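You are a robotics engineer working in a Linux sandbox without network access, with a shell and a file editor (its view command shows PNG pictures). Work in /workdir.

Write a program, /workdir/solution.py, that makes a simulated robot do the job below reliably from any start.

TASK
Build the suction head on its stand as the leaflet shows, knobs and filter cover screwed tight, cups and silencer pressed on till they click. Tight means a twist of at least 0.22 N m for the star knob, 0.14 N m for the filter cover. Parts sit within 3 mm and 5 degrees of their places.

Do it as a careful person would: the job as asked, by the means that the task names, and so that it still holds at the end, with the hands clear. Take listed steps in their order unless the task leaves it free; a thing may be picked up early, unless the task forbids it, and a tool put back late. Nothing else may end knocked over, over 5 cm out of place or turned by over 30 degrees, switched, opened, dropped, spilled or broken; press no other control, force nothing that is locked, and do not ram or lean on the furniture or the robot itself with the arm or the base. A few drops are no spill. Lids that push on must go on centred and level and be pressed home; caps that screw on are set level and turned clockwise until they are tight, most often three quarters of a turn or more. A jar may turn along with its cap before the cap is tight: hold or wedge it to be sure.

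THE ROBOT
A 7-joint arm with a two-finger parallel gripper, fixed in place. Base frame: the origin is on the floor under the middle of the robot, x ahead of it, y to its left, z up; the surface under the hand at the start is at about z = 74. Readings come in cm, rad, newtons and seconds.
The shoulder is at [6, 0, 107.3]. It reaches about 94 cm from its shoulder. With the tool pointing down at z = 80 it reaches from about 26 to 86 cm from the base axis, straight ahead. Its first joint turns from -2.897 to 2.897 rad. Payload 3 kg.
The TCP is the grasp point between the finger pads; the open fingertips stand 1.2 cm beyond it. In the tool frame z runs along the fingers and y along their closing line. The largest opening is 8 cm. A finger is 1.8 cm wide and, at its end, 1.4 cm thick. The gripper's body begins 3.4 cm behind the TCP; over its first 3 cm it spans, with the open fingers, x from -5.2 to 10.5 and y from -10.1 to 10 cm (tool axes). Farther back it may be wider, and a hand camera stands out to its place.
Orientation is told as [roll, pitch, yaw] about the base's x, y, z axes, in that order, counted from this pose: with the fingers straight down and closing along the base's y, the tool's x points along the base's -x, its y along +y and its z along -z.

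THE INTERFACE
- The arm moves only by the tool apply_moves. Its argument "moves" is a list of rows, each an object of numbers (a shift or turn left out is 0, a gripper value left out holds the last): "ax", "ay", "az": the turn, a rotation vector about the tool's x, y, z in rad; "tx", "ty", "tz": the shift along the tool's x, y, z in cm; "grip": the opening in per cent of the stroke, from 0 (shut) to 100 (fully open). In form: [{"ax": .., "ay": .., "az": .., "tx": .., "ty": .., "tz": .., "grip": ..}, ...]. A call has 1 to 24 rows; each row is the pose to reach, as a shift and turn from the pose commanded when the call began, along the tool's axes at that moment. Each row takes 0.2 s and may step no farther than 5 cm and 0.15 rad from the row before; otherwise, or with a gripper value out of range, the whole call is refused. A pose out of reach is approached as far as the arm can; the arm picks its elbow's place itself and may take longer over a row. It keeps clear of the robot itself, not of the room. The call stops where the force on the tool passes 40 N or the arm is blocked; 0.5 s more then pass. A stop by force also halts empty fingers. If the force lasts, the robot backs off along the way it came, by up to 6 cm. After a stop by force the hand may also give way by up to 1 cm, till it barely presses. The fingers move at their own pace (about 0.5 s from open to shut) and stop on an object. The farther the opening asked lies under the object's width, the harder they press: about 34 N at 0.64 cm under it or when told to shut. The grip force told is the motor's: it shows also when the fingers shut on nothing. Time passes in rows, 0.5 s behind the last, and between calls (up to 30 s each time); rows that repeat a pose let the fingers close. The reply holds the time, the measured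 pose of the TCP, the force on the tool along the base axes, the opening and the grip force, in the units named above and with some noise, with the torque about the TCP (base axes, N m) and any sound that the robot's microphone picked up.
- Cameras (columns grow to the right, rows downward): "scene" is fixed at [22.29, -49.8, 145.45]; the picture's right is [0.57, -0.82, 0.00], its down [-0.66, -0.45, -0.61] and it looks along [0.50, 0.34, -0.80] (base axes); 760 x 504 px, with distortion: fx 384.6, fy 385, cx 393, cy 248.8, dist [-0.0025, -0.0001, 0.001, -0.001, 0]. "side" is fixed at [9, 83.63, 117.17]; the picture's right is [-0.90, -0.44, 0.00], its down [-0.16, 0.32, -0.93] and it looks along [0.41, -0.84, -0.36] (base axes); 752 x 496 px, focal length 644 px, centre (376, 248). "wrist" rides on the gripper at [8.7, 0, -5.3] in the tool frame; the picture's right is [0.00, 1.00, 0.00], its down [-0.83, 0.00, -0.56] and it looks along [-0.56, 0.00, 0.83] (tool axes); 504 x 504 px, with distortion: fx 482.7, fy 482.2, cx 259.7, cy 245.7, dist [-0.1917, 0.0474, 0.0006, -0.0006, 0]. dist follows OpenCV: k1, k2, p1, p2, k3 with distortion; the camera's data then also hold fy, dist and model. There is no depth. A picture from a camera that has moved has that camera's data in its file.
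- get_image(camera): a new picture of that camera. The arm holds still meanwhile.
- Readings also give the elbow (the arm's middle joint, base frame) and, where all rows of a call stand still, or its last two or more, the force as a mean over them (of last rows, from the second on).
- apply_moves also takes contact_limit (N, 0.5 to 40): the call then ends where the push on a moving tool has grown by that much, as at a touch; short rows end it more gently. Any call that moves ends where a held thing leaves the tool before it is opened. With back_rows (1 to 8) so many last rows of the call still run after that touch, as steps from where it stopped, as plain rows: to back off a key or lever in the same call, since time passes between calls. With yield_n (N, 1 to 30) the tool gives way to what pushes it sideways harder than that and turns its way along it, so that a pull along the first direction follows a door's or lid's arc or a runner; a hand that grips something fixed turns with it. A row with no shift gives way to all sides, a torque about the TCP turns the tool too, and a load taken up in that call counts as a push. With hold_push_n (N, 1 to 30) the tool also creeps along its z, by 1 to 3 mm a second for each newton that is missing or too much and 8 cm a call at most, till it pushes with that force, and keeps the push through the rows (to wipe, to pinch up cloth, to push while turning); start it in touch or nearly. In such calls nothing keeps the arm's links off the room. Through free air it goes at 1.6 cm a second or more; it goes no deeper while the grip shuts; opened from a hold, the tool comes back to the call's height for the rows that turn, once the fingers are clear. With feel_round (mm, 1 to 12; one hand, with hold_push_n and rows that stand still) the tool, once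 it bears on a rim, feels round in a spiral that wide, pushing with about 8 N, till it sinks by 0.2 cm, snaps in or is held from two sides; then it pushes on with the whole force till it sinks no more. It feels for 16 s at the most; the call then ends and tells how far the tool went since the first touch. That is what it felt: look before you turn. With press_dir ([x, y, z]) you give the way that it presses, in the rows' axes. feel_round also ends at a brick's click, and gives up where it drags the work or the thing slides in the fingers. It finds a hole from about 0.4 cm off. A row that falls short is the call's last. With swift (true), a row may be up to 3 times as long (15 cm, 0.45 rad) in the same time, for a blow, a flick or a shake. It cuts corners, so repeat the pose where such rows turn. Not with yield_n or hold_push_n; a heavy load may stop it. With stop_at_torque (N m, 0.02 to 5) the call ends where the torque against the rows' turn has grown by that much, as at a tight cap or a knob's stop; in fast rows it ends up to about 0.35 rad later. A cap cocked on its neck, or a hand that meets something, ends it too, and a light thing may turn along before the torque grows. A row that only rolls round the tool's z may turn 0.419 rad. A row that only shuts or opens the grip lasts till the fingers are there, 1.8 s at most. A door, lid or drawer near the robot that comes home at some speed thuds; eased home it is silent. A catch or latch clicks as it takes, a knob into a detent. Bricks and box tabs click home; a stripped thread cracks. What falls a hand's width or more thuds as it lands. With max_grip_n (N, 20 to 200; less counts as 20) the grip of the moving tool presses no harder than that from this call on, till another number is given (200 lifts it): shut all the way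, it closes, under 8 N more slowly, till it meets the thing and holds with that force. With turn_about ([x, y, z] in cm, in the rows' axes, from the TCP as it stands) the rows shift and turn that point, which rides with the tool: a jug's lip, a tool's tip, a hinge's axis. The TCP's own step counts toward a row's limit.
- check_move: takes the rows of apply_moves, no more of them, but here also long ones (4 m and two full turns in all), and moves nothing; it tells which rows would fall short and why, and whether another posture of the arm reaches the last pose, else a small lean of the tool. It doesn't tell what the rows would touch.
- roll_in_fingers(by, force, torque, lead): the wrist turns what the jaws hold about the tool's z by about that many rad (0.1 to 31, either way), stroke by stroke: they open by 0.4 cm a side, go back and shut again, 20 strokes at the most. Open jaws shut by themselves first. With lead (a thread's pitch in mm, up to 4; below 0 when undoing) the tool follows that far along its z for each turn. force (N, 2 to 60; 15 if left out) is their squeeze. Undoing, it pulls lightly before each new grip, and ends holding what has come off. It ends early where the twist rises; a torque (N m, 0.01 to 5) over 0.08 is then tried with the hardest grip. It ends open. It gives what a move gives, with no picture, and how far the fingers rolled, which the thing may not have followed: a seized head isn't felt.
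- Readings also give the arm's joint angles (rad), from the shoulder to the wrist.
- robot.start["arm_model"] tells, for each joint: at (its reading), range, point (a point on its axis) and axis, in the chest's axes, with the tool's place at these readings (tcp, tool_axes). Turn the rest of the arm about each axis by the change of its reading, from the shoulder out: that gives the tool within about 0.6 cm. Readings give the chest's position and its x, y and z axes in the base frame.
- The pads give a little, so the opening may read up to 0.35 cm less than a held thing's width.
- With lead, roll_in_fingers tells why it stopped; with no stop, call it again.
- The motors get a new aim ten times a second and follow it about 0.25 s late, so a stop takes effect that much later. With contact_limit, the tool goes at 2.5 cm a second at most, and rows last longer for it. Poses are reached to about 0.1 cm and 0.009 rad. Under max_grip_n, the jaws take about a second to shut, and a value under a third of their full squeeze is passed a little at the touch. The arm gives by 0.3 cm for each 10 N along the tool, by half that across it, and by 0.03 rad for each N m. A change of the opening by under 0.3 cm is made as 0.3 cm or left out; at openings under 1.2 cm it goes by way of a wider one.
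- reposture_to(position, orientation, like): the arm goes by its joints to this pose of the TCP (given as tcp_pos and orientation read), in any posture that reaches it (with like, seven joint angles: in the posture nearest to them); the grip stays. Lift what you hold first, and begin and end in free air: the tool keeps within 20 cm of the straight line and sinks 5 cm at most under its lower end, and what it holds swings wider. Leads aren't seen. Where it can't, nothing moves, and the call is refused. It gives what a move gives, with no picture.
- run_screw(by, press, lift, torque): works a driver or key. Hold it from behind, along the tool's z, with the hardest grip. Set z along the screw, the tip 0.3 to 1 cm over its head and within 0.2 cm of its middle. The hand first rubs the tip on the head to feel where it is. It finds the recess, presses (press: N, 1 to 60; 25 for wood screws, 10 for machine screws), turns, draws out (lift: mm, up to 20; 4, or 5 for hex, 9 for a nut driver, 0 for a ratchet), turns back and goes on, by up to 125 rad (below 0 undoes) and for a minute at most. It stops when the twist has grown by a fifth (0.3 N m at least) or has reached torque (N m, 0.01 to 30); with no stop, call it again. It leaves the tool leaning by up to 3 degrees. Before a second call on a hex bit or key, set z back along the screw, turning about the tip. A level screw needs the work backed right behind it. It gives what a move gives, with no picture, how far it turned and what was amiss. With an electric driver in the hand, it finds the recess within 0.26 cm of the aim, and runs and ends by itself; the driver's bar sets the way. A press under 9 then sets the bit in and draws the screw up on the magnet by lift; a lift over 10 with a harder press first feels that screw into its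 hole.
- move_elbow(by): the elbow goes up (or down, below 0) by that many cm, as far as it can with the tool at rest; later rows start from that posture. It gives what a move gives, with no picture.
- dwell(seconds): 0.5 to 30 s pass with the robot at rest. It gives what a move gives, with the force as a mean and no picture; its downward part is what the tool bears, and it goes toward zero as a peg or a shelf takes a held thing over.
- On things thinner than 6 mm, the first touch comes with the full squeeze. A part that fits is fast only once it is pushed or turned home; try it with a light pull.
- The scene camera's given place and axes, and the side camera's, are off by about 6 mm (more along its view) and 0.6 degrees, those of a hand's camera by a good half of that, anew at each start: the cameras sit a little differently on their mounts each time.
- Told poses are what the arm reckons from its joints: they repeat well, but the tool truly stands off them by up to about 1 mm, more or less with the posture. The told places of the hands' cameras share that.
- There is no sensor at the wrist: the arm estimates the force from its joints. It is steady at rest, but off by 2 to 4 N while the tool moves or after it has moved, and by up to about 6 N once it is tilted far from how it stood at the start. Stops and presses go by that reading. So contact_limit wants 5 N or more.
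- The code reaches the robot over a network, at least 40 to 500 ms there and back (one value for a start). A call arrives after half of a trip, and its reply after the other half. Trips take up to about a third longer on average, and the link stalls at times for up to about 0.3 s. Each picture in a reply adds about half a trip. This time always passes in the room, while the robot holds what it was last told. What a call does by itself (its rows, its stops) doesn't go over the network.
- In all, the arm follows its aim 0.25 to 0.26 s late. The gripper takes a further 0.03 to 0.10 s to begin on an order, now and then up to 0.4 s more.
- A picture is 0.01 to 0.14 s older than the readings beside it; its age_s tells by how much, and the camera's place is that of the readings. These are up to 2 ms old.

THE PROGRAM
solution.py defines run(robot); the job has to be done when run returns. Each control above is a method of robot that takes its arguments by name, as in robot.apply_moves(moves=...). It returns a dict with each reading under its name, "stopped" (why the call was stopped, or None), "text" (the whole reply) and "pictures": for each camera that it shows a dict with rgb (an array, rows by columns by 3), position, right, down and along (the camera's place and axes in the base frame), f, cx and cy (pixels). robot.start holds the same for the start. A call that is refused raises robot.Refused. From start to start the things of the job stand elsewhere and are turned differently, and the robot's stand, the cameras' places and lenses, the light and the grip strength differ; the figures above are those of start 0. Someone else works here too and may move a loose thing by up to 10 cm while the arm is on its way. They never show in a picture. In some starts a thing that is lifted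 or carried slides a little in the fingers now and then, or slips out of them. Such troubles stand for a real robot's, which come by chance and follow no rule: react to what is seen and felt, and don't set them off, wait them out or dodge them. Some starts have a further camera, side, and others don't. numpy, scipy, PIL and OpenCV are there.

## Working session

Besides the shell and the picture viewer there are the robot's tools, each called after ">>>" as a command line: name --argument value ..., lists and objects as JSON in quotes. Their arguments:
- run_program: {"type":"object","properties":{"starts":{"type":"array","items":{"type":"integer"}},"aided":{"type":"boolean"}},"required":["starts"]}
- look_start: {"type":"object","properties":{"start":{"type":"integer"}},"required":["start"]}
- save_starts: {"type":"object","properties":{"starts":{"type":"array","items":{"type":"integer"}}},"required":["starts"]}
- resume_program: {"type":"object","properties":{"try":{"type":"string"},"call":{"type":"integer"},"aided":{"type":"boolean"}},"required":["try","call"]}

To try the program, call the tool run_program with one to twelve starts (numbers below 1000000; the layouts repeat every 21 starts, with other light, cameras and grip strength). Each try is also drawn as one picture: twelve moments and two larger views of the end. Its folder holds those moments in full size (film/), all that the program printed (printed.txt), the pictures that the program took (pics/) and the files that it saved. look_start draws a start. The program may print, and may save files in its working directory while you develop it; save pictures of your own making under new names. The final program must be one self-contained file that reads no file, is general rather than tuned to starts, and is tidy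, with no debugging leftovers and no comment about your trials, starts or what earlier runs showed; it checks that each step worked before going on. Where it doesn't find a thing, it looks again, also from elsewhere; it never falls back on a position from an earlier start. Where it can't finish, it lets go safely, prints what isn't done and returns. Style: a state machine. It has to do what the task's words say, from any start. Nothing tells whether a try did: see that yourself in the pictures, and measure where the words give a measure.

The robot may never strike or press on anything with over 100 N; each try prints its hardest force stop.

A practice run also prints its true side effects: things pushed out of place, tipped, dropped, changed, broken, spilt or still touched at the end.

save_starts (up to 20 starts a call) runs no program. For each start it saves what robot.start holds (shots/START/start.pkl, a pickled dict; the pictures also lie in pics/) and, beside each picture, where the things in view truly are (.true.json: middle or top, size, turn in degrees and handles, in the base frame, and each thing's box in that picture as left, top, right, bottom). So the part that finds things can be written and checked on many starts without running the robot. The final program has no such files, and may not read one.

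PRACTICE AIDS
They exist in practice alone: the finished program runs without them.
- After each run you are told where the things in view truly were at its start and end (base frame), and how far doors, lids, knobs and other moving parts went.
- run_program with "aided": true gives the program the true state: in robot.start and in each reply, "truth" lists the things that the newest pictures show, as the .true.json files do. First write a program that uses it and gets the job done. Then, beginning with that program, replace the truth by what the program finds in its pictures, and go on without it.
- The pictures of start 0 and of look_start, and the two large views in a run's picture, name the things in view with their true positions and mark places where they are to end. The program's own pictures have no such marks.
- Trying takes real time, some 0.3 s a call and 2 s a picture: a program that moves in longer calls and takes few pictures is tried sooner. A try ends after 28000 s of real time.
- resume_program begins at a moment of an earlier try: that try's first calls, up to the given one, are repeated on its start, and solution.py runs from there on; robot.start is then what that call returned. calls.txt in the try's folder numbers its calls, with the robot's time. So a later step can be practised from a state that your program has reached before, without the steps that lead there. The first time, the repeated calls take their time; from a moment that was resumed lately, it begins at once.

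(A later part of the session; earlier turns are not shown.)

```bash
cd /workdir; cat src/c_models.py src/e_arm.py
```

```text
# ---------------------------------------------------------------- the things of the job

TABLE_HEIGHT = 74.0
TALLEST = 30.0
STUDS = (-9.5, 9.5)
PLUNGERS = (-6.5, 6.5)
PORT, SPIGOT = -3.5, 2.5
BEAM_TOP = 7.0
BOARD_TOP = 1.0

STAND = Shape(
    Box((-5.5, -7.0, 0.0), (5.5, 7.0, BOARD_TOP)),
    rod(2.6, 0.9, 4.0, outlined=False),
    rod(3.2, 3.7, 4.6, outlined=False),
    *[rod(0.62, 0.9, 1.55, x, y, outlined=False) for x in (-4.2, 4.2) for y in (-5.7, 5.7)],
    Box((-2.4, -12.2, 4.5), (2.4, 12.2, BEAM_TOP)),
    *[Box((-2.4, y + side * 1.72, 6.6), (2.4, y + side * 2.3, 7.67)) for y in STUDS for side in (-1, 1)],
    *[rod(0.4, 6.6, 9.32, 0.0, y) for y in STUDS],
    rod(1.2, 6.6, 8.67, 0.0, PORT, bore=0.78),
    rod(1.5, 6.6, 7.79, 0.0, SPIGOT),
    rod(0.5, 7.4, 9.1, 0.0, SPIGOT))
TRAYS = (
    Shape(Box((-12.65, -10.0, 0.0), (12.65, 10.0, BOARD_TOP)),
          *[rod(r, 0.9, 1.7, x, y) for x in (-9.5, -3.15, 3.2, 9.55) for y, r in ((6.6, 0.32), (-0.3, 0.47), (-6.7, 0.47))]),
    Shape(Box((-10.65, -6.5, 0.0), (10.65, 6.5, BOARD_TOP)), rod(1.15, 0.9, 2.0, 7.55, 3.35, bore=0.75),
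          *[rod(0.4, 0.9, 1.7, x, y) for x, y in ((7.6, -3.5), (0.1, 3.3), (-7.45, 3.3), (-7.45, -3.55))]))
LEAFLET = Shape(Box((0.0, -21.15, 0.0), (0.1, 21.15, 30.9)))
LEAFLET_LEAN = turn([0.0, np.pi / 6, 0.0])


@dataclass(eq=False)
class Kind:
    """A kind of part. Its frame has the origin in the middle of its foot and z up, as it sits in the finished head."""

    name: str
    shape: Shape
    tint: str
    tilts: tuple                # degrees from upright at which it rests on a table
    band: tuple                 # the heights between which the pads may take it
    hold: float                 # the best height for the TCP
    width: float
    give: float = 0.45          # how much narrower it may read in the grip
    tinted: Shape = None        # the portion that has the tint, if not all of it
    posts: tuple = (0.0,)       # the places along x at which it can be taken
    period: float = 0.0         # the turn after which it looks the same; 0 if it is round
    two_way: bool = False       # either end may point up
    propped: tuple = ()         # tilts at which it can lean on a board's edge

    def fills(self, opening):
        return self.width - self.give < opening < self.width + 0.2


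def turned(*section):
    return Shape(Lathe(section))


BAR = Box((-8.2, -1.5, 0.0), (8.2, 1.5, 1.0))
PLUNGER = [(0, 0.9), (0.95, 0.9), (0.95, 1.55), (0.5, 1.55), (0.5, 5.2), (0.38, 5.2), (0.38, 6.15), (0, 6.15)]
EJECTOR = Kind("ejector", turned((0, 0), (0.7, 0), (0.7, 1.55), (1.1, 1.55), (1.1, 3.35), (0.4, 3.35), (0.4, 4.17), (0, 4.17)),
               "golden", (0, 90), (1.55, 3.35), 3.15, 2.2, propped=(70, 110))
FILTER = Kind("filter element", Shape(rod(1.0, 0, 3.0, bore=0.55)), "pale", (0, 90), (0.0, 3.0), 2.2, 2.0, two_way=True, propped=(68,))
SILENCER = Kind("silencer", turned((0.45, 0), (0.86, 0), (0.86, 0.85), (0.9, 0.85), (0.9, 2.35), (0, 2.35), (0, 1.0), (0.45, 1.0), (0.45, 0)),
                "green", (0, 90, 180), (0.0, 2.35), 1.9, 1.8, propped=(62, 118))
COVER = Kind("filter cover", turned((1.55, 0), (2.0, 0), (2.0, 1.15), (1.84, 1.15), (1.84, 4.25), (0, 4.25), (0, 4.0), (1.55, 4.0), (1.55, 0)),
             "smoky", (0, 93, 180), (1.2, 4.25), 3.4, 3.9, give=0.6, tinted=Shape(rod(1.84, 2.0, 4.25)))
ARM = Kind("cross arm", Shape(BAR, rod(0.5, 1.0, 1.01), *[Lathe(PLUNGER, x) for x in PLUNGERS]),
           "blue", (0, 100), (1.8, 5.2), 4.3, 1.0, tinted=Shape(BAR), posts=PLUNGERS, period=np.pi)
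KNOB = Kind("star knob", Shape(rod(0.88, 0, 1.6), Star([(0, 1.6), (1.63, 1.6), (1.63, 2.45), (0, 2.45)])),
            "dark", (0, 65, 180), (1.6, 2.45), 2.6, 3.55, give=0.85, period=np.pi / 3)
SPRING = Kind("spring", turned((0.6, 0), *[(0.73, h) for h in np.linspace(0, 2.6, 17)], (0.6, 2.6), (0.6, 0)),
              "wiry", (0, 90), (0.0, 2.6), 2.1, 1.5, tinted=Shape(rod(0.8, 0, 2.6)), two_way=True, propped=(65,))
COLLAR = Kind("collar", Shape(rod(1.07, 0, 1.0, bore=0.6)), "golden", (0, 90), (0.0, 1.0), 1.35, 2.15, two_way=True, propped=(45,))
CUP = Kind("cup", turned((0, 0), (0.8, 0), (0.8, 1.0), (1.79, 1.5), (1.05, 2.0), (2.0, 2.68), (0.3, 2.68), (0.3, 2.3), (0, 2.3)),
           "orange", (0, 60, 180), (1.3, 2.7), 2.5, 4.0, give=2.0)


class Thing:
    """A shape at a pose."""

    def __init__(self, shape, pose):
        self.shape, self.pose = shape, pose

    @property
    def middle(self):
        return self.pose(self.shape.middle)

    def at(self, pose):
        moved = copy.copy(self)
        moved.pose = pose
        return moved

    def shifted(self, shift):
        return self.at(self.pose.shifted(shift))

    def placed(self, frame):
        """This thing, given in a frame, in the frame's surroundings."""
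        return self.at(frame @ self.pose)

    def distance(self, points):
        return self.shape.distance(self.pose.inv(points))

    def hides(self, points, eye):
        return self.shape.hidden(self.pose.inv(points), self.pose.inv(eye))

    def edges(self, eye):
        points, tangents = self.shape.edges(self.pose.inv(eye))
        return self.pose(points), tangents @ self.pose.R.T

    def skin(self):
        return self.pose(self.shape.skin)

    def off_board(self, points):
        """How far points lie outside the board that this tray or stand has for a foot, as seen from above."""
        over = np.abs(self.pose.inv(points)) - self.shape.solids[0].half
        return np.maximum(over[..., 0], over[..., 1])


class Part(Thing):
    """One of the parts to be fitted."""

    def __init__(self, kind, pose):
        super().__init__(kind.shape, pose)
        self.kind = kind

    @property
    def tilt(self):
        tilt = angle_between(self.pose.axis, UP)
        return min(tilt, np.pi - tilt) if self.kind.two_way else tilt

    def flipped(self):
        return self.at(self.pose @ Pose().turned_about(self.shape.middle, turn([np.pi, 0.0, 0.0])))

    def probes(self, eye):
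        return [self.pose(points) for points in (self.kind.tinted or self.shape).probes(self.pose.inv(eye))]


@dataclass(eq=False)
class Seat:
    """The place of a part on the stand, or on the part in another seat."""

    kind: Kind
    carrier: object             # the seat of the part that carries it, or None for the stand
    x: float
    y: float
    entry: float                # the height of its foot where it begins to go on,
    rest: float                 # where it rests when let go,
    home: float                 # and where it ends
    twist: float = 0.0          # N m that it has to be screwed to
    clicks: bool = False
    part: Part = None
    done: bool = False


def seats_in_order():
    """The leaflet's steps."""
    ejector = Seat(EJECTOR, None, 0.0, PORT, 8.67, 7.05, 7.05)
    arms = [Seat(ARM, None, 0.0, y, 9.32, BEAM_TOP, BEAM_TOP) for y in STUDS]
    plungers = list(itertools.product(arms, PLUNGERS))
    return [ejector,
            Seat(FILTER, None, 0.0, SPIGOT, 9.1, 7.8, 7.8),
            Seat(COVER, None, 0.0, SPIGOT, 10.8, 7.43, BEAM_TOP, twist=0.14),
            Seat(SILENCER, ejector, 0.0, 0.0, 4.17, 3.6, 3.35, clicks=True),
            *arms,
            *[Seat(KNOB, None, 0.0, y, 9.32, 8.92, 8.0, twist=0.22) for y in STUDS],
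            *[Seat(SPRING, arm, x, 0.0, 6.15, 1.57, 1.57) for arm, x in plungers],
            *[Seat(COLLAR, arm, x, 0.0, 6.15, 4.2, 4.2) for arm, x in plungers],
            *[Seat(CUP, arm, x, 0.0, 6.15, 5.45, 5.2, clicks=True) for arm, x in plungers]]


# ---------------------------------------------------------------- the hand

FULL_OPENING = 8.0
FINGERTIP = 1.2
LENS = np.array([8.7, 0.0, -5.3])
SIGHT_LINE = unit([-0.56, 0.0, 0.83])
HAND_BODY = Shape(
    Box((-2.4, -10.4, -7.0), (2.4, 10.4, -3.1)),
    Box((-3.4, -10.6, -16.0), (3.4, 10.6, -5.5)),
    Box((-4.8, -4.8, -21.0), (4.8, 4.8, -9.8)),
    Box((-5.5, -2.0, -9.0), (0.0, 2.0, -4.2)),
    Box((7.2, -1.9, -8.8), (11.3, 1.9, -4.6)),
    Box((0.0, -1.0, -11.0), (8.0, 1.0, -6.6)))


@functools.lru_cache(200)
def fingers(opening):
    """The two fingers at that opening, in the tool frame."""
    steps = ((0.9, 1.4, -0.8, FINGERTIP), (1.0, 2.0, -1.9, -0.8), (1.1, 2.7, -3.6, -1.9))
    return Shape(*[Box((-half, side * opening / 2, back), (half, side * (opening / 2 + thick), front))
                   for side in (-1, 1) for half, thick, back, front in steps])
# ---------------------------------------------------------------- moving the arm

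class Setback(Exception):
    """A step did not go as planned; the job goes on from a fresh look."""


def between(start, end, step=4.5, swing=0.14):
    """Poses on the straight way from start (left out) to end, so many cm and rad apart at most."""
    rotvec = rotvec_of(end.R @ start.R.T)
    count = int(max(np.linalg.norm(end.p - start.p) / step, np.linalg.norm(rotvec) / swing)) + 1
    return [start.nudged(np.append(end.p - start.p, rotvec) * (i + 1) / count) for i in range(count)]


def gap(a, b):
    """How far two poses lie apart, with 0.1 rad counted as 1 cm."""
    return np.linalg.norm(a.p - b.p) + 10 * np.linalg.norm(rotvec_of(a.R @ b.R.T))


class Arm:
    """The robot's controls in terms of poses, with the latest readings."""

    ROWS = 24

    def __init__(self, robot):
        self.robot, self.heard = robot, ""
        self.take(robot.start)
        self.aim = self.pose

    def take(self, reply):
        self.pose = Pose(Rotation.from_euler("xyz", reply["orientation"]).as_matrix() @ TOOL_DOWN, reply["tcp_pos"])
        self.joints = np.array(reply["joint angles"])
        self.width = reply["width"]
        self.force, self.moment = np.array(reply["ft_force"]), np.array(reply["moment"])
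        self.stopped = reply["stopped"]
        self.heard += " ".join(line for line in reply["text"].splitlines() if line.startswith("heard"))

    def rows(self, poses):
        steps = [self.aim.inv @ pose for pose in poses]
        return [dict(zip(("tx", "ty", "tz", "ax", "ay", "az"), map(float, [*step.p, *rotvec_of(step.R)])))
                for step in steps]

    def follow(self, poses, opening=None, **options):
        """Passes through the poses; tells whether it got to the last without a stop."""
        for start in range(0, len(poses), self.ROWS):
            batch = poses[start:start + self.ROWS]
            rows = self.rows(batch)
            if opening is not None:
                rows = [dict(row, grip=float(np.clip(100 * opening / FULL_OPENING, 0, 100))) for row in rows]
            self.take(self.robot.apply_moves(moves=rows, **options))
            strayed = gap(self.pose, batch[-1]) > 1.5
            self.aim = self.pose if self.stopped or strayed or "hold_push_n" in options else batch[-1]
            if self.stopped or strayed:
                return False
        return True

    def line(self, pose, step=4.5, opening=None, **options):
        return self.follow(between(self.aim, pose, step), opening, **options)

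    def shift(self, shift, step=4.5, **options):
        return self.line(self.aim.shifted(shift), step, **options)

    def grip(self, opening):
        self.follow([self.aim], opening)

    def creep(self, goal, way, stages, point, limit):
        """Feels its way to goal, through stages that lie so many cm from it along way; tells whether it met nothing.

        At each stage it makes up for how far a point that rides with the tool has strayed from its line."""
        bias = np.zeros(3)
        for distance in stages:
            stage = goal.shifted(distance * way)
            step = 0.5 if distance > 1.5 + stages[-2] else 0.15
            if not self.line(stage.shifted(bias), step, contact_limit=limit):
                return False
            error = stage(point) - self.pose(point)
            bias += error - way * (error @ way)
        return True
```

```bash
cd /workdir; cat src/d_vision.py
```

```text
# ---------------------------------------------------------------- pictures

LEAST_LIKENESS = 0.4
COLOURS = {  # the range of hue, and that of saturation
    "blue": (205, 232, 0.42, 2.0), "orange": (3, 29, 0.5, 2.0), "golden": (33, 63, 0.24, 2.0),
    "green": (95, 170, 0.27, 2.0), "smoky": (175, 228, 0.075, 0.42)}


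def within(x, low, high, soft):
    """1 where x lies between low and high, falling to 0 over soft."""
    return np.clip(np.minimum(x - low, high - x) / soft + 0.5, 0.0, 1.0)


def sample(image, uv, method=cv2.INTER_LINEAR):
    """The image at pixels uv, an array of any shape by 2."""
    flat = uv.reshape(-1, 2).astype(np.float32)
    padded = np.resize(flat, (-(-len(flat) // 256) or 1, 256, 2))
    values = cv2.remap(image, padded, None, method)
    return values.reshape(-1, *image.shape[2:])[:len(flat)].reshape(*uv.shape[:-1], *image.shape[2:])


def lattice(reach, step):
    """Offsets in a plane within reach of the origin, the nearest first."""
    ticks = np.arange(-int(reach / step), int(reach / step) + 1) * step
    offsets = np.stack(np.meshgrid(ticks, ticks), -1).reshape(-1, 2)
    lengths = np.linalg.norm(offsets, axis=1)
    return offsets[np.argsort(lengths, kind="stable")[:(lengths <= reach).sum()]]


class Photo:
    """A picture's pixels and what is worked out from them; white is the colour of the bare table."""

    def __init__(self, rgb, white):
        self.rgb = np.asarray(rgb, np.uint8)
        self.white = np.float32(np.median(self.rgb, (0, 1)) if white is None else white)

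    @functools.lru_cache(4)
    def hsv(self):
        return cv2.split(cv2.cvtColor(cv2.GaussianBlur(self.rgb / self.white, (0, 0), 0.7), cv2.COLOR_RGB2HSV))

    @functools.lru_cache(10)
    def slopes(self):
        tone = np.sqrt(self.rgb / self.white + 0.03) * 256
        return cv2.Scharr(tone, -1, 1, 0) / 32, cv2.Scharr(tone, -1, 0, 1) / 32

    @functools.lru_cache(16)
    def grain(self):
        """Cosine and sine of twice the edges' direction, scaled from 0 on plain ground to 1 on a clear edge."""
        du, dv = self.slopes()
        mean = np.full((1, 3), 1 / 3)
        x, y = (cv2.GaussianBlur(cv2.transform(image, mean), (0, 0), 0.7) for image in (du * du - dv * dv, 2 * du * dv))
        scale = cv2.magnitude(x, y) + 12.0
        return cv2.merge([x / scale, y / scale])

    @functools.lru_cache(50)
    def busy(self):
        return cv2.GaussianBlur(cv2.magnitude(*cv2.split(self.grain())), (0, 0), 1.0)

    @functools.lru_cache(50)
    def bare(self):
        """A mask of the wide stretches of plain grey."""
        plain = ((self.busy() < 0.45) & (self.hsv()[1] < 0.13)).astype(np.uint8)
        plain = cv2.morphologyEx(plain, cv2.MORPH_OPEN, np.ones((9, 9)))
        _, labels, stats, _ = cv2.connectedComponentsWithStats(plain)
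        return plain & (stats[:, 4] > 6000)[labels]

    @functools.lru_cache(50)
    def tint(self, name):
        """How well each pixel suits a kind of surface, from 0 to 1."""
        hue, saturation, value = self.hsv()
        if name in COLOURS:
            low, high, least, most = COLOURS[name]
            return within(hue, low, high, 6) * within(saturation, least, most, min(0.6 * least, 0.15))
        grey = within(saturation, -1, 0.2, 0.1)
        if name == "dark":
            return grey * within(value, -1, 0.8, 0.45)
        if name == "pale":
            return grey * (0.15 + 0.85 * within(value / cv2.blur(value, (71, 71)), 1.15, 9, 0.2))
        detail = cv2.GaussianBlur(np.abs(value - cv2.GaussianBlur(value, (0, 0), 1.6)), (0, 0), 1.3)
        return grey * within(detail, 0.028, 9, 0.025)


class View:
    """A photo and the camera that took it."""

    def __init__(self, picture, mount=Pose(), white=None, hand=None):
        axes = np.stack([picture["right"], picture["down"], picture["along"]], 1)
        self.told = Pose(Rotation.from_matrix(axes).as_matrix(), picture["position"])
        self.pose = self.told @ mount
        self.focal = np.array([picture["f"], picture.get("fy", picture["f"])])
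        self.middle = np.array([picture["cx"], picture["cy"]])
        self.lens = np.array(picture.get("dist", np.zeros(5)), float)
        self.photo = Photo(picture["rgb"], white)
        self.open = cv2.erode(1 - self.cover([hand] if hand else []), np.ones((7, 7)), borderValue=0)

    def cover(self, things):
        """A mask of the pixels that the things take up."""
        mask = np.zeros(self.photo.rgb.shape[:2], np.uint8)
        for thing in things:
            for hull in thing.shape.hulls():
                cv2.fillConvexPoly(mask, cv2.convexHull(self.pixels(thing.pose(hull)).astype(np.int32)), 1)
        return mask

    def without(self, things):
        """The same view, blind to what lies on or behind the things."""
        rest = copy.copy(self)
        rest.open = self.open & cv2.erode(1 - self.cover(things), np.ones((5, 5)))
        return rest

    def traced(self, things):
        """A mask of the pixels on and next to the things' edges."""
        mask = np.zeros_like(self.open)
        for thing in things:
            points, tangents = thing.edges(self.pose.p)
            strokes = self.pixels(np.stack([points - 0.3 * tangents, points + 0.3 * tangents], 1))
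            cv2.polylines(mask, np.round(strokes).astype(np.int32), False, 1, 8)
        return mask

    def pixels(self, points):
        local = self.pose.inv(points)
        x, y = np.moveaxis(np.clip(local[..., :2] / np.maximum(local[..., 2:], 0.1), -1.5, 1.5), -1, 0)
        k1, k2, p1, p2, k3 = self.lens
        r2 = x * x + y * y
        gain = 1 + r2 * (k1 + r2 * (k2 + r2 * k3))
        bent = [x * gain + 2 * p1 * x * y + p2 * (r2 + 2 * x * x), y * gain + 2 * p2 * x * y + p1 * (r2 + 2 * y * y)]
        return np.stack(bent, -1) * self.focal + self.middle

    def shows(self, points, blockers=()):
        """Which points are in the picture, and behind neither the fingers nor the blockers."""
        seen = sample(self.open, self.pixels(points), cv2.INTER_NEAREST) > 0
        for blocker in blockers:
            if seen.any():
                seen[seen] = ~blocker.hides(points[seen], self.pose.p)
        return seen

    def point_at(self, uv, height):
        """Where the sight line through a pixel is at that height."""
        flat = cv2.undistortPoints((np.reshape(uv, (1, 1, 2)) - self.middle) / self.focal, np.eye(3), self.lens)
        ray = self.pose.R @ np.append(flat, 1.0)
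        return self.pose.p + ray * (height - self.pose.p[2]) / min(ray[2], -0.05)

    def outline(self, points, tangents):
        """The pixels of edge points, and the edges' normals in the picture."""
        uv = self.pixels(points)
        return uv, unit(self.pixels(points + 0.01 * tangents) - uv)[..., ::-1] * [1, -1]

    def agreement(self, uv, normals):
        """How well the picture's edges run along the given ones, from -1 to 1."""
        grain = sample(self.photo.grain(), uv)
        nu, nv = normals[..., 0], normals[..., 1]
        return grain[..., 0] * (nu * nu - nv * nv) + grain[..., 1] * 2 * nu * nv

    def best_shift(self, uv, normals, reach):
        """The shift in pixels, within reach, that lays these edges on the picture's."""
        shifts = lattice(reach, 1.5)
        few = slice(None, None, len(uv) // 200 + 1)
        return shifts[self.agreement(uv[few] + shifts[:, None], normals[few]).sum(1).argmax()]

    def nearest_edges(self, uv, normals, reach):
        """How many pixels along each normal the picture's edge lies, and how clear it is."""
        steps = np.arange(-reach - 0.5, reach + 0.51, 0.5)
        du, dv = (sample(slope, uv[:, None] + normals[:, None] * steps[:, None], cv2.INTER_CUBIC)
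                  for slope in self.photo.slopes())
        nu, nv = normals[:, 0, None, None], normals[:, 1, None, None]
        across, along = np.linalg.norm(du * nu + dv * nv, axis=2), np.linalg.norm(du * nv - dv * nu, axis=2)
        middle = across[:, 1:-1]
        peak = (middle >= across[:, :-2]) & (middle > across[:, 2:]) & (middle > np.maximum(2 * along[:, 1:-1], 3))
        merit = peak * np.sqrt(np.minimum(middle, 30)) * np.exp(-(steps[1:-1] / reach) ** 2)
        rows, best = np.arange(len(uv)), merit.argmax(1)
        a, b, c = (across[rows, best + i] for i in range(3))
        found = merit[rows, best] > 0
        return found * (steps[best + 1] + 0.25 * (a - c) / np.minimum(a - 2 * b + c, -1e-6)), found * np.minimum(b / 15, 1)

    def edge_gaps(self, thing, reach, blockers=()):
        """A thing's edge points; per point the picture's edge in pixels from it, its weight, and pixels per cm moved."""
        points, tangents = thing.edges(self.pose.p)
        seen = self.shows(points, blockers)
        points, (uv, normals) = points[seen], self.outline(points[seen], tangents[seen])
        shift, near = (self.best_shift(uv, normals, reach), 4) if reach > 6 else (np.zeros(2), reach)
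        gaps, clear = self.nearest_edges(uv + shift, normals, near)
        weights = clear / (1 + (4 * gaps / near) ** 2)
        rates = ((self.pixels(points[:, None] + 0.01 * np.eye(3)) - uv[:, None]) * normals[:, None]).sum(2) / 0.01
        return points, gaps + normals @ shift, weights / (1 + weights.sum() / 60), rates


def fit(thing, views, spread, reaches, blockers=(), axes=np.eye(3)):
    """The thing moved onto its edges in the views; spread is how far it may be off, in cm and rad along axes."""
    basis = np.kron(np.eye(2), axes)
    stiffness = basis @ np.diag(1 / np.square(spread)) @ basis.T
    middle = thing.pose(thing.shape.middle)
    x, moved = np.zeros(6), thing
    for reach in reaches:
        H, g = stiffness.copy(), -stiffness @ x
        for view in views:
            points, gaps, weights, rates = view.edge_gaps(moved, reach, blockers)
            J = np.hstack([rates, np.cross(points - middle - x[:3], rates)])
            H += J.T @ (weights[:, None] * J)
            g += J.T @ (weights * gaps)
        x += np.linalg.solve(H, g)
        moved = thing.at(thing.pose.turned_about(middle, turn(x[3:])).shifted(x[:3]))
    return moved


def calibrate(stand, views, height_spread):
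    """The stand, and the wrist camera's offset from its told place, that fit the stand's edges in all views."""
    stiffness = np.diag(1 / np.square([2.0, 2.0, height_spread, 1e-4, 1e-4, 0.1] + [0.3, 0.3, 0.6] + [0.007] * 3))
    x, moved = np.zeros(12), stand
    for reach in (40, 24, 16, 10, 8, 4, 3, 3, 2, 2, 1.5):
        H, g = stiffness.copy(), -stiffness @ x
        for view in views:
            points, gaps, weights, rates = view.edge_gaps(moved, reach)
            own = rates @ view.pose.R
            J = np.hstack([rates, np.cross(points - moved.pose.p, rates), -own, -np.cross(view.pose.inv(points), own)])
            H += J.T @ (weights[:, None] * J)
            g += J.T @ (weights * gaps)
        x += np.linalg.solve(H, g)
        moved, mount = stand.at(stand.pose.nudged(x[:6])), Pose().nudged(x[6:])
        for view in views:
            view.pose = view.told @ mount
    return moved, mount


def table_colour(stand, views):
    """The colour of the table round the stand."""
    ring = stand.pose([[x, y, 0.0] for x in range(-16, 17) for y in range(-20, 21) if abs(x) > 7])
    return np.median([np.median(sample(view.photo.rgb, view.pixels(ring[view.shows(ring)])), 0) for view in views], 0)


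def blobs(mask, least=4):
    """The middles of the mask's patches, largest first."""
    _, _, stats, middles = cv2.connectedComponentsWithStats(mask.astype(np.uint8))
    return [middles[i] for i in 1 + np.argsort(-stats[1:, 4]) if stats[i, 4] >= least]


def stand_guess(view):
    """The best match for the stand round any brass spot in the picture: (score, pose)."""
    hue, saturation, value = view.photo.hsv()
    points, tangents = STAND.edges(np.array([0.0, 0.0, 200.0]))
    top = points[:, 2] > BEAM_TOP - 0.2
    points, tangents = points[top] - [0.0, SPIGOT, 0.0], tangents[top]
    turns = np.array([turn_z(a) for a in np.arange(0, 2 * np.pi, 0.035)]).transpose(0, 2, 1)
    best = (0.0, Pose())
    for spot in blobs((hue > 30) & (hue < 65) & (saturation > 0.3) & (value > 0.4))[:60]:
        foot = view.point_at(spot, TABLE_HEIGHT + 8.0) - 8.0 * UP
        if 25 < np.hypot(*foot[:2]) < 90:
            uv, normals = view.outline(foot + points @ turns, tangents @ turns)
            for shift in itertools.product((-2, 0, 2), repeat=2):
                scores = view.agreement(uv + shift, normals).mean(1)
                if scores.max() > best[0]:
                    R = turns[scores.argmax()].T
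                    best = (scores.max(), Pose(R, view.point_at(spot + shift, TABLE_HEIGHT + 8.0) - R @ [0, SPIGOT, 8.0]))
    return best
```

```bash
cd /workdir; cat src/d_vision2.py
```

```text
# ---------------------------------------------------------------- recognising parts

def flat(offsets):
    return np.pad(offsets, ((0, 0), (0, 1)))


def evidence(part, views, shifts=np.zeros((1, 3)), blockers=()):
    """For the part at each of shifts: how well its edges show, and how much of its tint lies inside and outside it."""
    total, weights = np.zeros((3, len(shifts))), 0.0
    for view in views:
        points, tangents = part.edges(view.pose.p)
        few = slice(None, None, len(points) // 100 + 1)
        points, tangents, (inner, outer) = points[few], tangents[few], part.probes(view.pose.p)
        seen = view.shows(np.vstack([points, inner, outer]), blockers)
        on_edge, inside, outside = np.split(seen, [len(points), len(points) + len(inner)])
        if on_edge.mean() > 0.15 and inside.any() and outside.any():
            slide = (view.pixels(part.middle + shifts) - view.pixels(part.middle))[:, None]
            uv, normals = view.outline(points[on_edge], tangents[on_edge])
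            tint, weight = view.photo.tint(part.kind.tint), on_edge.mean() ** 2
            total += weight * np.array([view.agreement(uv + slide, normals).mean(1),
                                        sample(tint, view.pixels(inner[inside]) + slide).mean(1),
                                        sample(tint, view.pixels(outer[outside]) + slide).mean(1)])
            weights += weight
    return total / (weights + 0.05 * len(views) + 0.01)


def likeness(part, views, shifts=np.zeros((1, 3)), blockers=()):
    """How much the views look like the part at each of shifts, from 0 to 1."""
    edges, inside, outside = evidence(part, views, shifts, blockers)
    weight = 0.6 if part.kind.tint in COLOURS and part.kind is not COVER else 0.3
    return np.maximum(edges, 0) ** (1 - weight) * np.maximum(inside - 0.6 * outside, 0) ** weight


def slid(part, views, shifts, blockers=()):
    """The part at the best of shifts: (likeness, part)."""
    scores = likeness(part, views, shifts, blockers)
    return scores.max(), part.shifted(shifts[scores.argmax()])


def polished(part, views, blockers=(), propped=False):
    """A loose part fitted to the views, at its present tilt and height unless it is propped up: (likeness, part)."""
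    standing = abs(part.pose.axis[2]) > 0.99
    spread = [0.3, 0.3, 0.15, 0.15, 0.15] if propped else [0.3, 0.3, 0.01, 1e-4, 1e-4]
    fitted = fit(part, views, spread + [1e-4 if standing and part.shape.round else 0.15], (4, 3, 3, 2), blockers)
    score, rough = (likeness(option, views, blockers=blockers)[0] for option in (fitted, part))
    return (score, fitted) if score > rough - 0.06 else (rough, part)


def relocated(part, views, reach, blockers=()):
    """A loose part found again within reach of where it was: (likeness, part)."""
    _, part = slid(part, views, flat(lattice(reach, 0.1)), blockers)
    return polished(part, views, blockers, propped=min(abs(np.degrees(part.tilt) - tilt) for tilt in part.kind.tilts) > 8)


def right_way_round(part, views):
    """The part, or the same turned end for end if its two ends have like outlines and the views show that."""
    return max(part, part.flipped(), key=lambda end: outline_score(end, views)) if part.kind is SILENCER else part


def in_hand(held, tool, view):
    """A held part, given in the tool frame, after any slide that the view shows: (likeness, part).

    Its rounded corners make it look a little higher than it is, so only a clear difference counts."""
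    expected, long = held.placed(tool), held.kind is ARM
    _, part = slid(expected, [view], np.outer(np.arange(-0.5, 1.6, 0.05), -UP))
    part = fit(part, [view], [0.01, 0.04, 0.2, 1e-4, 0.03 if long else 1e-4, 0.05 if held.kind.period else 1e-4],
               (12 if long else 5, 5, 3, 2), axes=turn_z(yaw_and_lean(tool.R)[0]))
    rise = (part.middle - expected.middle)[2]
    true = part if long else part.shifted(-UP * (rise if abs(rise - 0.1) < 0.15 else 0.1))
    return likeness(part, [view])[0], true.placed(tool.inv)


def resting(kind, R, spot, level):
    """A part turned by R, with its middle over spot and its lowest point at that level."""
    middle = R @ kind.shape.middle
    return Part(kind, Pose(R, [spot[0] - middle[0], spot[1] - middle[1], level - (kind.shape.corners @ R[2]).min()]))


def attitudes(kind, tilt):
    """The turns of a kind of part that rests at that tilt."""
    if tilt % 180 == 0:
        yaws = np.arange(0, kind.period + 0.01, min(0.18, 0.7 / kind.shape.radius))
    else:
        yaws = np.arange(0, np.pi if kind.two_way and tilt == 90 else 2 * np.pi, min(np.pi / 10, 0.8 / kind.shape.radius))
    return [turn_z(yaw) @ turn([np.radians(tilt), 0.0, 0.0]) for yaw in yaws]


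def outline_score(thing, views):
    """How much of a thing's edges the views bear out."""
    total = 0.0
    for view in views:
        points, tangents = thing.edges(view.pose.p)
        seen = view.shows(points)
        total += (view.agreement(*view.outline(points[seen], tangents[seen])) - 0.3).sum()
    return total


def best_views(views, point, count):
    """The views that show the surroundings of a point best."""
    around = point + flat(lattice(1.6, 0.8))
    merits = np.array([view.shows(around).mean() ** 2 / np.linalg.norm(view.pose.p - point) for view in views])
    return [views[i] for i in np.argsort(-merits)[:count] if merits[i] > 0]


def match(kind, views, spot, levels, reach=1.3):
    """The part of that kind near spot, resting at one of levels, that the views show best: (likeness, part)."""
    shifts, nudges = flat(lattice(reach, 0.22)), flat(lattice(0.25, 0.08))
    best = (-1.0, None)
    for tilt in kind.tilts + kind.propped * (len(levels) > 1):
        propped = tilt in kind.propped
        tried = [slid(resting(kind, R, spot, level), views, shifts)
                 for R in attitudes(kind, tilt) for level in (levels[:1] if propped else levels)]
        for _, part in sorted(tried, key=first, reverse=True)[:2]:
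            score, part = polished(slid(part, views, nudges)[1], views, propped=propped)
            best = max(best, (score - 0.02 * bool(tilt) - 0.03 * propped, part), key=first)
        if best[0] > 0.85:
            break
    return best[0], right_way_round(best[1], views)


def overlap(a, b):
    return min(a.distance(b.middle), b.distance(a.middle), np.linalg.norm(a.middle - b.middle) - 0.9) < 0.3


# ---------------------------------------------------------------- the bench

class Plan:
    """A grid on the table's plane, in the stand's axes."""

    CELL = 0.4

    def __init__(self, frame):
        self.frame = frame
        x, y = np.meshgrid(np.arange(-32, 50, self.CELL), np.arange(-70, 70, self.CELL), indexing="ij")
        self.points = frame(np.stack([x, y, 0 * x], -1))
        self.corner = np.array([x[0, 0], y[0, 0]])

    def index(self, points):
        """Column and row of the points' cells."""
        return ((self.frame.inv(points)[..., :2] - self.corner) / self.CELL)[..., ::-1]

    def peak(self, cells):
        return self.points.reshape(-1, 3)[cells.argmax()]

    def mean(self, views, images, height):
        """The mean of the views' images at each cell, lifted to that height; 0 where nothing is seen."""
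        total, count = 0.0, 1e-6
        for view, image in zip(views, images):
            uv = view.pixels(self.points + height * UP)
            seen = sample(view.open, uv, cv2.INTER_NEAREST)
            total, count = total + seen * sample(image.astype(np.float32), uv), count + seen
        return (total / count).astype(np.float32)

    def disc(self, radius):
        size = 2 * int(radius / self.CELL + 0.5) + 1
        return cv2.getStructuringElement(cv2.MORPH_ELLIPSE, (size, size))

    def search(self, cells, yaws, pattern, allowed=1):
        """Where a pattern, given as weights over x and y, answers best to the cells: (score, pose)."""
        offsets = np.moveaxis(np.mgrid[-62:63, -62:63], 0, -1) * self.CELL
        best = (-np.inf, None)
        for yaw in yaws:
            kernel = pattern(*np.moveaxis(offsets @ turn_z(yaw)[:2, :2], -1, 0))
            scores = cv2.filter2D(cells, -1, kernel, borderType=cv2.BORDER_CONSTANT) * allowed
            best = max(best, (scores.max(), Pose(self.frame.R @ turn_z(yaw), self.peak(scores))), key=first)
        return best


def share(mask):
    return mask / mask.sum()


def find_table(plan, views):
    """The cells of the table's top: from the stand outward, up to the first row or column that is hardly bare."""
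    bare = plan.mean(views, [view.photo.bare() for view in views], 0.0)
    column, row = plan.index(plan.frame.p).astype(int)

    def span(profile, middle):
        ends = np.concatenate([[0], np.flatnonzero(profile < 0.15), [len(profile)]])
        return slice(ends[ends < middle - 30].max() + 1, ends[ends > middle + 30].min())

    rows = span(bare[:, column - 130:column + 130].mean(1), row)
    table = np.zeros(bare.shape, np.uint8)
    table[rows, span(bare[rows].mean(0), column)] = 1
    return table


def find_leaflet(plan, views, table):
    """The leaflet, found by its foot: a long edge with plain table before it and print behind it."""
    def pattern(x, y):
        wide = np.abs(y) < LEAFLET.solids[0].half[1]
        return share(wide & (np.abs(x) < 0.3)) + share(wide & (x > 1) & (x < 12)) - 2 * share(wide & (x < -0.8) & (x > -3))

    busy = plan.mean(views, [view.photo.busy() for view in views], 0.0)
    _, foot = plan.search(busy, np.arange(-0.6, 0.6, 0.015), pattern, cv2.erode(table, plan.disc(6.0), borderValue=0))
    leaflet = fit(Thing(LEAFLET, foot @ Pose(LEAFLET_LEAN)), views, [1, 1, 0.02, 1e-4, 1e-4, 0.03], (12, 6, 3))
    return max((leaflet.shifted(aside * leaflet.pose.R[:, 1]) for aside in np.arange(-8, 8, 0.15)),
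               key=lambda option: outline_score(option, views))


def find_tray(shape, plan, views, dark, allowed):
    """The tray of that shape, where the plan is darker than round about; or None."""
    def pattern(x, y):
        outside = np.maximum(np.abs(x) - shape.solids[0].half[0], np.abs(y) - shape.solids[0].half[1])
        return share((outside < 0) & (outside > -2.5)) - share((outside > 0.2) & (outside < 1.8))

    score, pose = plan.search(dark, np.arange(0, np.pi, 0.05), pattern, allowed)
    if score < 0.2:
        return None
    near = best_views(views, pose.p, 5)
    board = fit(Thing(Shape(shape.solids[0]), pose), near, [1, 1, 0.01, 1e-4, 1e-4, 0.1], (10, 5, 3, 2))
    return max((Thing(shape, board.pose @ Pose(turn_z(yaw))) for yaw in (0.0, np.pi)), key=lambda tray: outline_score(tray, near))


def carve(plan, views, known):
    """Per cell, the height above which some view looked through to the bare table or to a known thing."""
    clear = [view.photo.bare() | cv2.dilate(view.cover(known), np.ones((11, 11))) for view in views]
    ground = plan.mean(views, clear, 0.0) > 0.55
    heights = np.full(ground.shape, TALLEST, np.float32)
    for view, image in zip(views, clear):
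        seen = sample(image & view.open, view.pixels(plan.points), cv2.INTER_NEAREST) & ground
        rise, (column, row) = view.pose.p[2] - plan.frame.p[2], plan.index(view.pose.p)
        for height in np.arange(0.0, min(TALLEST, rise - 3.0), 1.0):
            s = 1 - height / rise
            shrink = np.array([[s, 0, (1 - s) * column], [0, s, (1 - s) * row]])
            free = cv2.warpAffine(seen * 255, shrink, seen.shape[::-1]) > 250
            heights[free] = np.minimum(heights[free], height)
    return heights


class Bench:
    """What is known of the table and of everything on it."""

    def __init__(self, stand, views, seats):
        self.stand, self.seats = stand, seats
        self.level = stand.pose.p[2]
        self.plan = Plan(stand.pose)
        self.table = find_table(self.plan, views)
        self.leaflet = find_leaflet(self.plan, views, self.table)
        self.trays, self.loose, self.doubts, self.clutter = [], [], [], np.zeros((0, 3))

    @property
    def boards(self):
        return [self.stand] + self.trays

    @property
    def fitted(self):
        return [seat.part for seat in self.seats if seat.part]

    def carrier(self, seat):
        if seat.carrier is None:
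            return self.stand
        return seat.carrier.part or self.seated(seat.carrier, seat.carrier.home)

    def seated(self, seat, height):
        """A seat's part with its foot at that height."""
        return Part(seat.kind, self.carrier(seat).pose @ Pose(p=[seat.x, seat.y, height]))

    def finished_head(self):
        return [seat.part or self.seated(seat, seat.home) for seat in self.seats]

    def levels(self, spot):
        """The heights at which a part near spot may rest."""
        off = min(board.off_board(spot) for board in self.boards)
        return [self.level + rise for rise, near in ((0.0, off > -1.5), (BOARD_TOP, off < 1.7)) if near]

    def room(self, parts=None):
        """The room with these loose parts in it, or with all."""
        things = [*self.boards, self.leaflet, *self.fitted, *(self.loose if parts is None else parts)]
        cloud = np.vstack([self.clutter] + [thing.skin() for thing in things])
        on_boards = np.min([board.off_board(cloud) for board in self.boards], axis=0) < 0.01
        return Room(self.level, self.boards, cloud[~on_boards | (cloud[:, 2] > self.level + BOARD_TOP + 0.1)])

    def study(self, views):
        """Finds the trays, the parts that are still to be fitted, and whatever else stands on the table."""
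        views = [view.without([self.leaflet]) for view in views]
        around = [view.without([Thing(Shape(*STAND.solids[1:]), self.stand.pose)] + self.fitted) for view in views]
        self.trays, self.loose, self.doubts = [], [], []
        self.find_trays(around)
        self.find_parts((ARM, CUP), around, np.zeros(self.table.shape))
        _, labels, stats, _ = cv2.connectedComponentsWithStats((self.clutter_heights(views) > 0).astype(np.uint8))
        bulky = (labels > 0) & (stats[labels, 4] * Plan.CELL ** 2 > 35.0)
        self.find_parts((SILENCER, EJECTOR, COLLAR, COVER, KNOB, FILTER, SPRING), around,
                        cv2.dilate(bulky.astype(np.uint8), self.plan.disc(0.8)))
        solid = self.clutter_heights(views)[::2, ::2, None] >= np.arange(1.0, TALLEST, 0.8)
        row, column, layer = np.nonzero(solid & ~ndimage.binary_erosion(solid))
        self.clutter = self.plan.points[2 * row, 2 * column] + np.outer(1.0 + 0.8 * layer, UP)

    def find_trays(self, views):
        dark = self.plan.mean(views, [-np.log(np.clip(view.photo.hsv()[2], 0.4, 1.5)) for view in views], BOARD_TOP)
        allowed = cv2.erode(self.table, self.plan.disc(5.0))
        for shape in TRAYS:
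            allowed[self.boards[-1].off_board(self.plan.points) < 4.0] = 0
            self.trays += filter(None, [find_tray(shape, self.plan, views, dark, allowed)])

    def find_parts(self, kinds, views, doubtful):
        """Adds the missing parts of these kinds to the loose ones; doubtful are the cells that bulky things take up."""
        wanted = [seat.kind for seat in self.seats if not seat.part]
        unexplained, sure, found = [1 - view.traced(self.boards) for view in views], self.loose, []
        for kind in filter(wanted.count, kinds):
            unexplained = [mask & (1 - cv2.dilate(view.cover(sure), np.ones((7, 7)))) for view, mask in zip(views, unexplained)]
            scored = self.candidates(kind, wanted.count(kind), views, unexplained, doubtful)
            sure = [part for score, part in scored[:wanted.count(kind)] if score > 0.65]
            found += scored
        for score, part in sorted(found, key=first, reverse=True):
            if part.kind in wanted and not any(overlap(part, other) for other in self.loose):
                if score > LEAST_LIKENESS:
                    wanted.remove(part.kind)
                    self.loose.append(part)
                if score > 0.2 and (score < 0.62 or part.tilt > 0.1):
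                    self.doubts.append(part.middle)

    def candidates(self, kind, count, views, unexplained, doubtful):
        """Scored parts of a kind, the best first, wherever its tint shows in the views."""
        plan, disc = self.plan, self.plan.disc(min(kind.shape.radius, 2.0) - 0.3)
        images = [view.photo.tint(kind.tint) * mask * (1.0 if kind.tint in COLOURS else view.photo.busy()) for view, mask in zip(views, unexplained)]
        clues = plan.mean(views, images, 1.0 + 0.3 * kind.shape.middle[2]) * cv2.erode(self.table, plan.disc(0.8))
        clues = cv2.GaussianBlur(cv2.filter2D(clues * (1 - 0.85 * doubtful), -1, share(disc)), (0, 0), 1.0)
        found, good_clues = [], []
        while len(found) < count + 10 and clues.max() > (0.5 * good_clues[count - 1] if len(good_clues) >= count else 0.02):
            clue, spot, doubt = clues.max(), plan.peak(clues), doubtful.flat[clues.argmax()]
            if kind is ARM:
                labels = cv2.connectedComponents((clues > 0.7 * clue).astype(np.uint8))[1]
                patch = labels == labels.flat[clues.argmax()]
                spot = plan.points[patch].mean(0)
                clues[cv2.dilate(patch.astype(np.uint8), plan.disc(1.2)) > 0] = 0
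            clues[np.linalg.norm(plan.points - spot, axis=2) < 1.8] = 0
            score, part = match(kind, best_views(views, spot + UP, 4), spot, self.levels(spot))
            found.append((score - 0.15 * doubt, part))
            if found[-1][0] > 0.55 and not any(overlap(part, other) for _, other in found[:-1]):
                good_clues.append(clue)
                clues[part.distance(plan.points + UP) < 1.0] = 0
        return sorted(found, key=first, reverse=True)

    def clutter_heights(self, views):
        """Per cell, the height of whatever stands on the table and is not known otherwise."""
        plan = self.plan
        heights = carve(plan, views, self.boards + self.fitted + self.loose) * cv2.erode(self.table, plan.disc(2.0))
        face = self.leaflet.pose.inv(plan.points)
        heights[(np.abs(face[..., 1]) < LEAFLET.solids[0].half[1] + 0.5) & (face[..., 0] > -1.0) & (face[..., 2] < 8.5)] = 0
        for thing in [self.stand] + self.loose:
            heights[thing.distance(plan.points + UP) < 1.5] = 0
        return cv2.morphologyEx(heights, cv2.MORPH_OPEN, plan.disc(0.8))

    def parking_spots(self, part, shun=None):
        """Places on the bare table where there is room to set a part down and take it again, the best first."""
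        plan, free = self.plan, cv2.erode(self.table, self.plan.disc(3.0), borderValue=0)
        cloud = self.room([other for other in self.loose if other is not part] + self.finished_head()).cloud
        column, row = np.clip(plan.index(cloud), 0, np.array(free.shape[::-1]) - 1).astype(int).T
        free[row, column] = 0
        for board in self.boards:
            free[board.off_board(plan.points) < 0] = 0
        space = cv2.distanceTransform(free, cv2.DIST_L2, 5) * plan.CELL
        reach = np.linalg.norm(plan.points[..., :2], axis=2)
        merit = np.minimum(space, 9.0) - 0.05 * np.linalg.norm(plan.points - part.middle, axis=2) - 0.3 * np.maximum(np.abs(reach - 55) - 10, 0)
        merit[(space < min(part.shape.radius, 8.0) + 1.5) | (reach > 76)] = -np.inf
        if shun is not None:
            merit[np.linalg.norm(plan.points - shun, axis=2) < 16.0 + part.shape.radius] = -np.inf
        spots = []
        while len(spots) < 12 and np.isfinite(merit.max()):
            spots.append(plan.peak(merit))
            merit[np.linalg.norm(plan.points - spots[-1], axis=2) < 5.0] = -np.inf
        return spots
```

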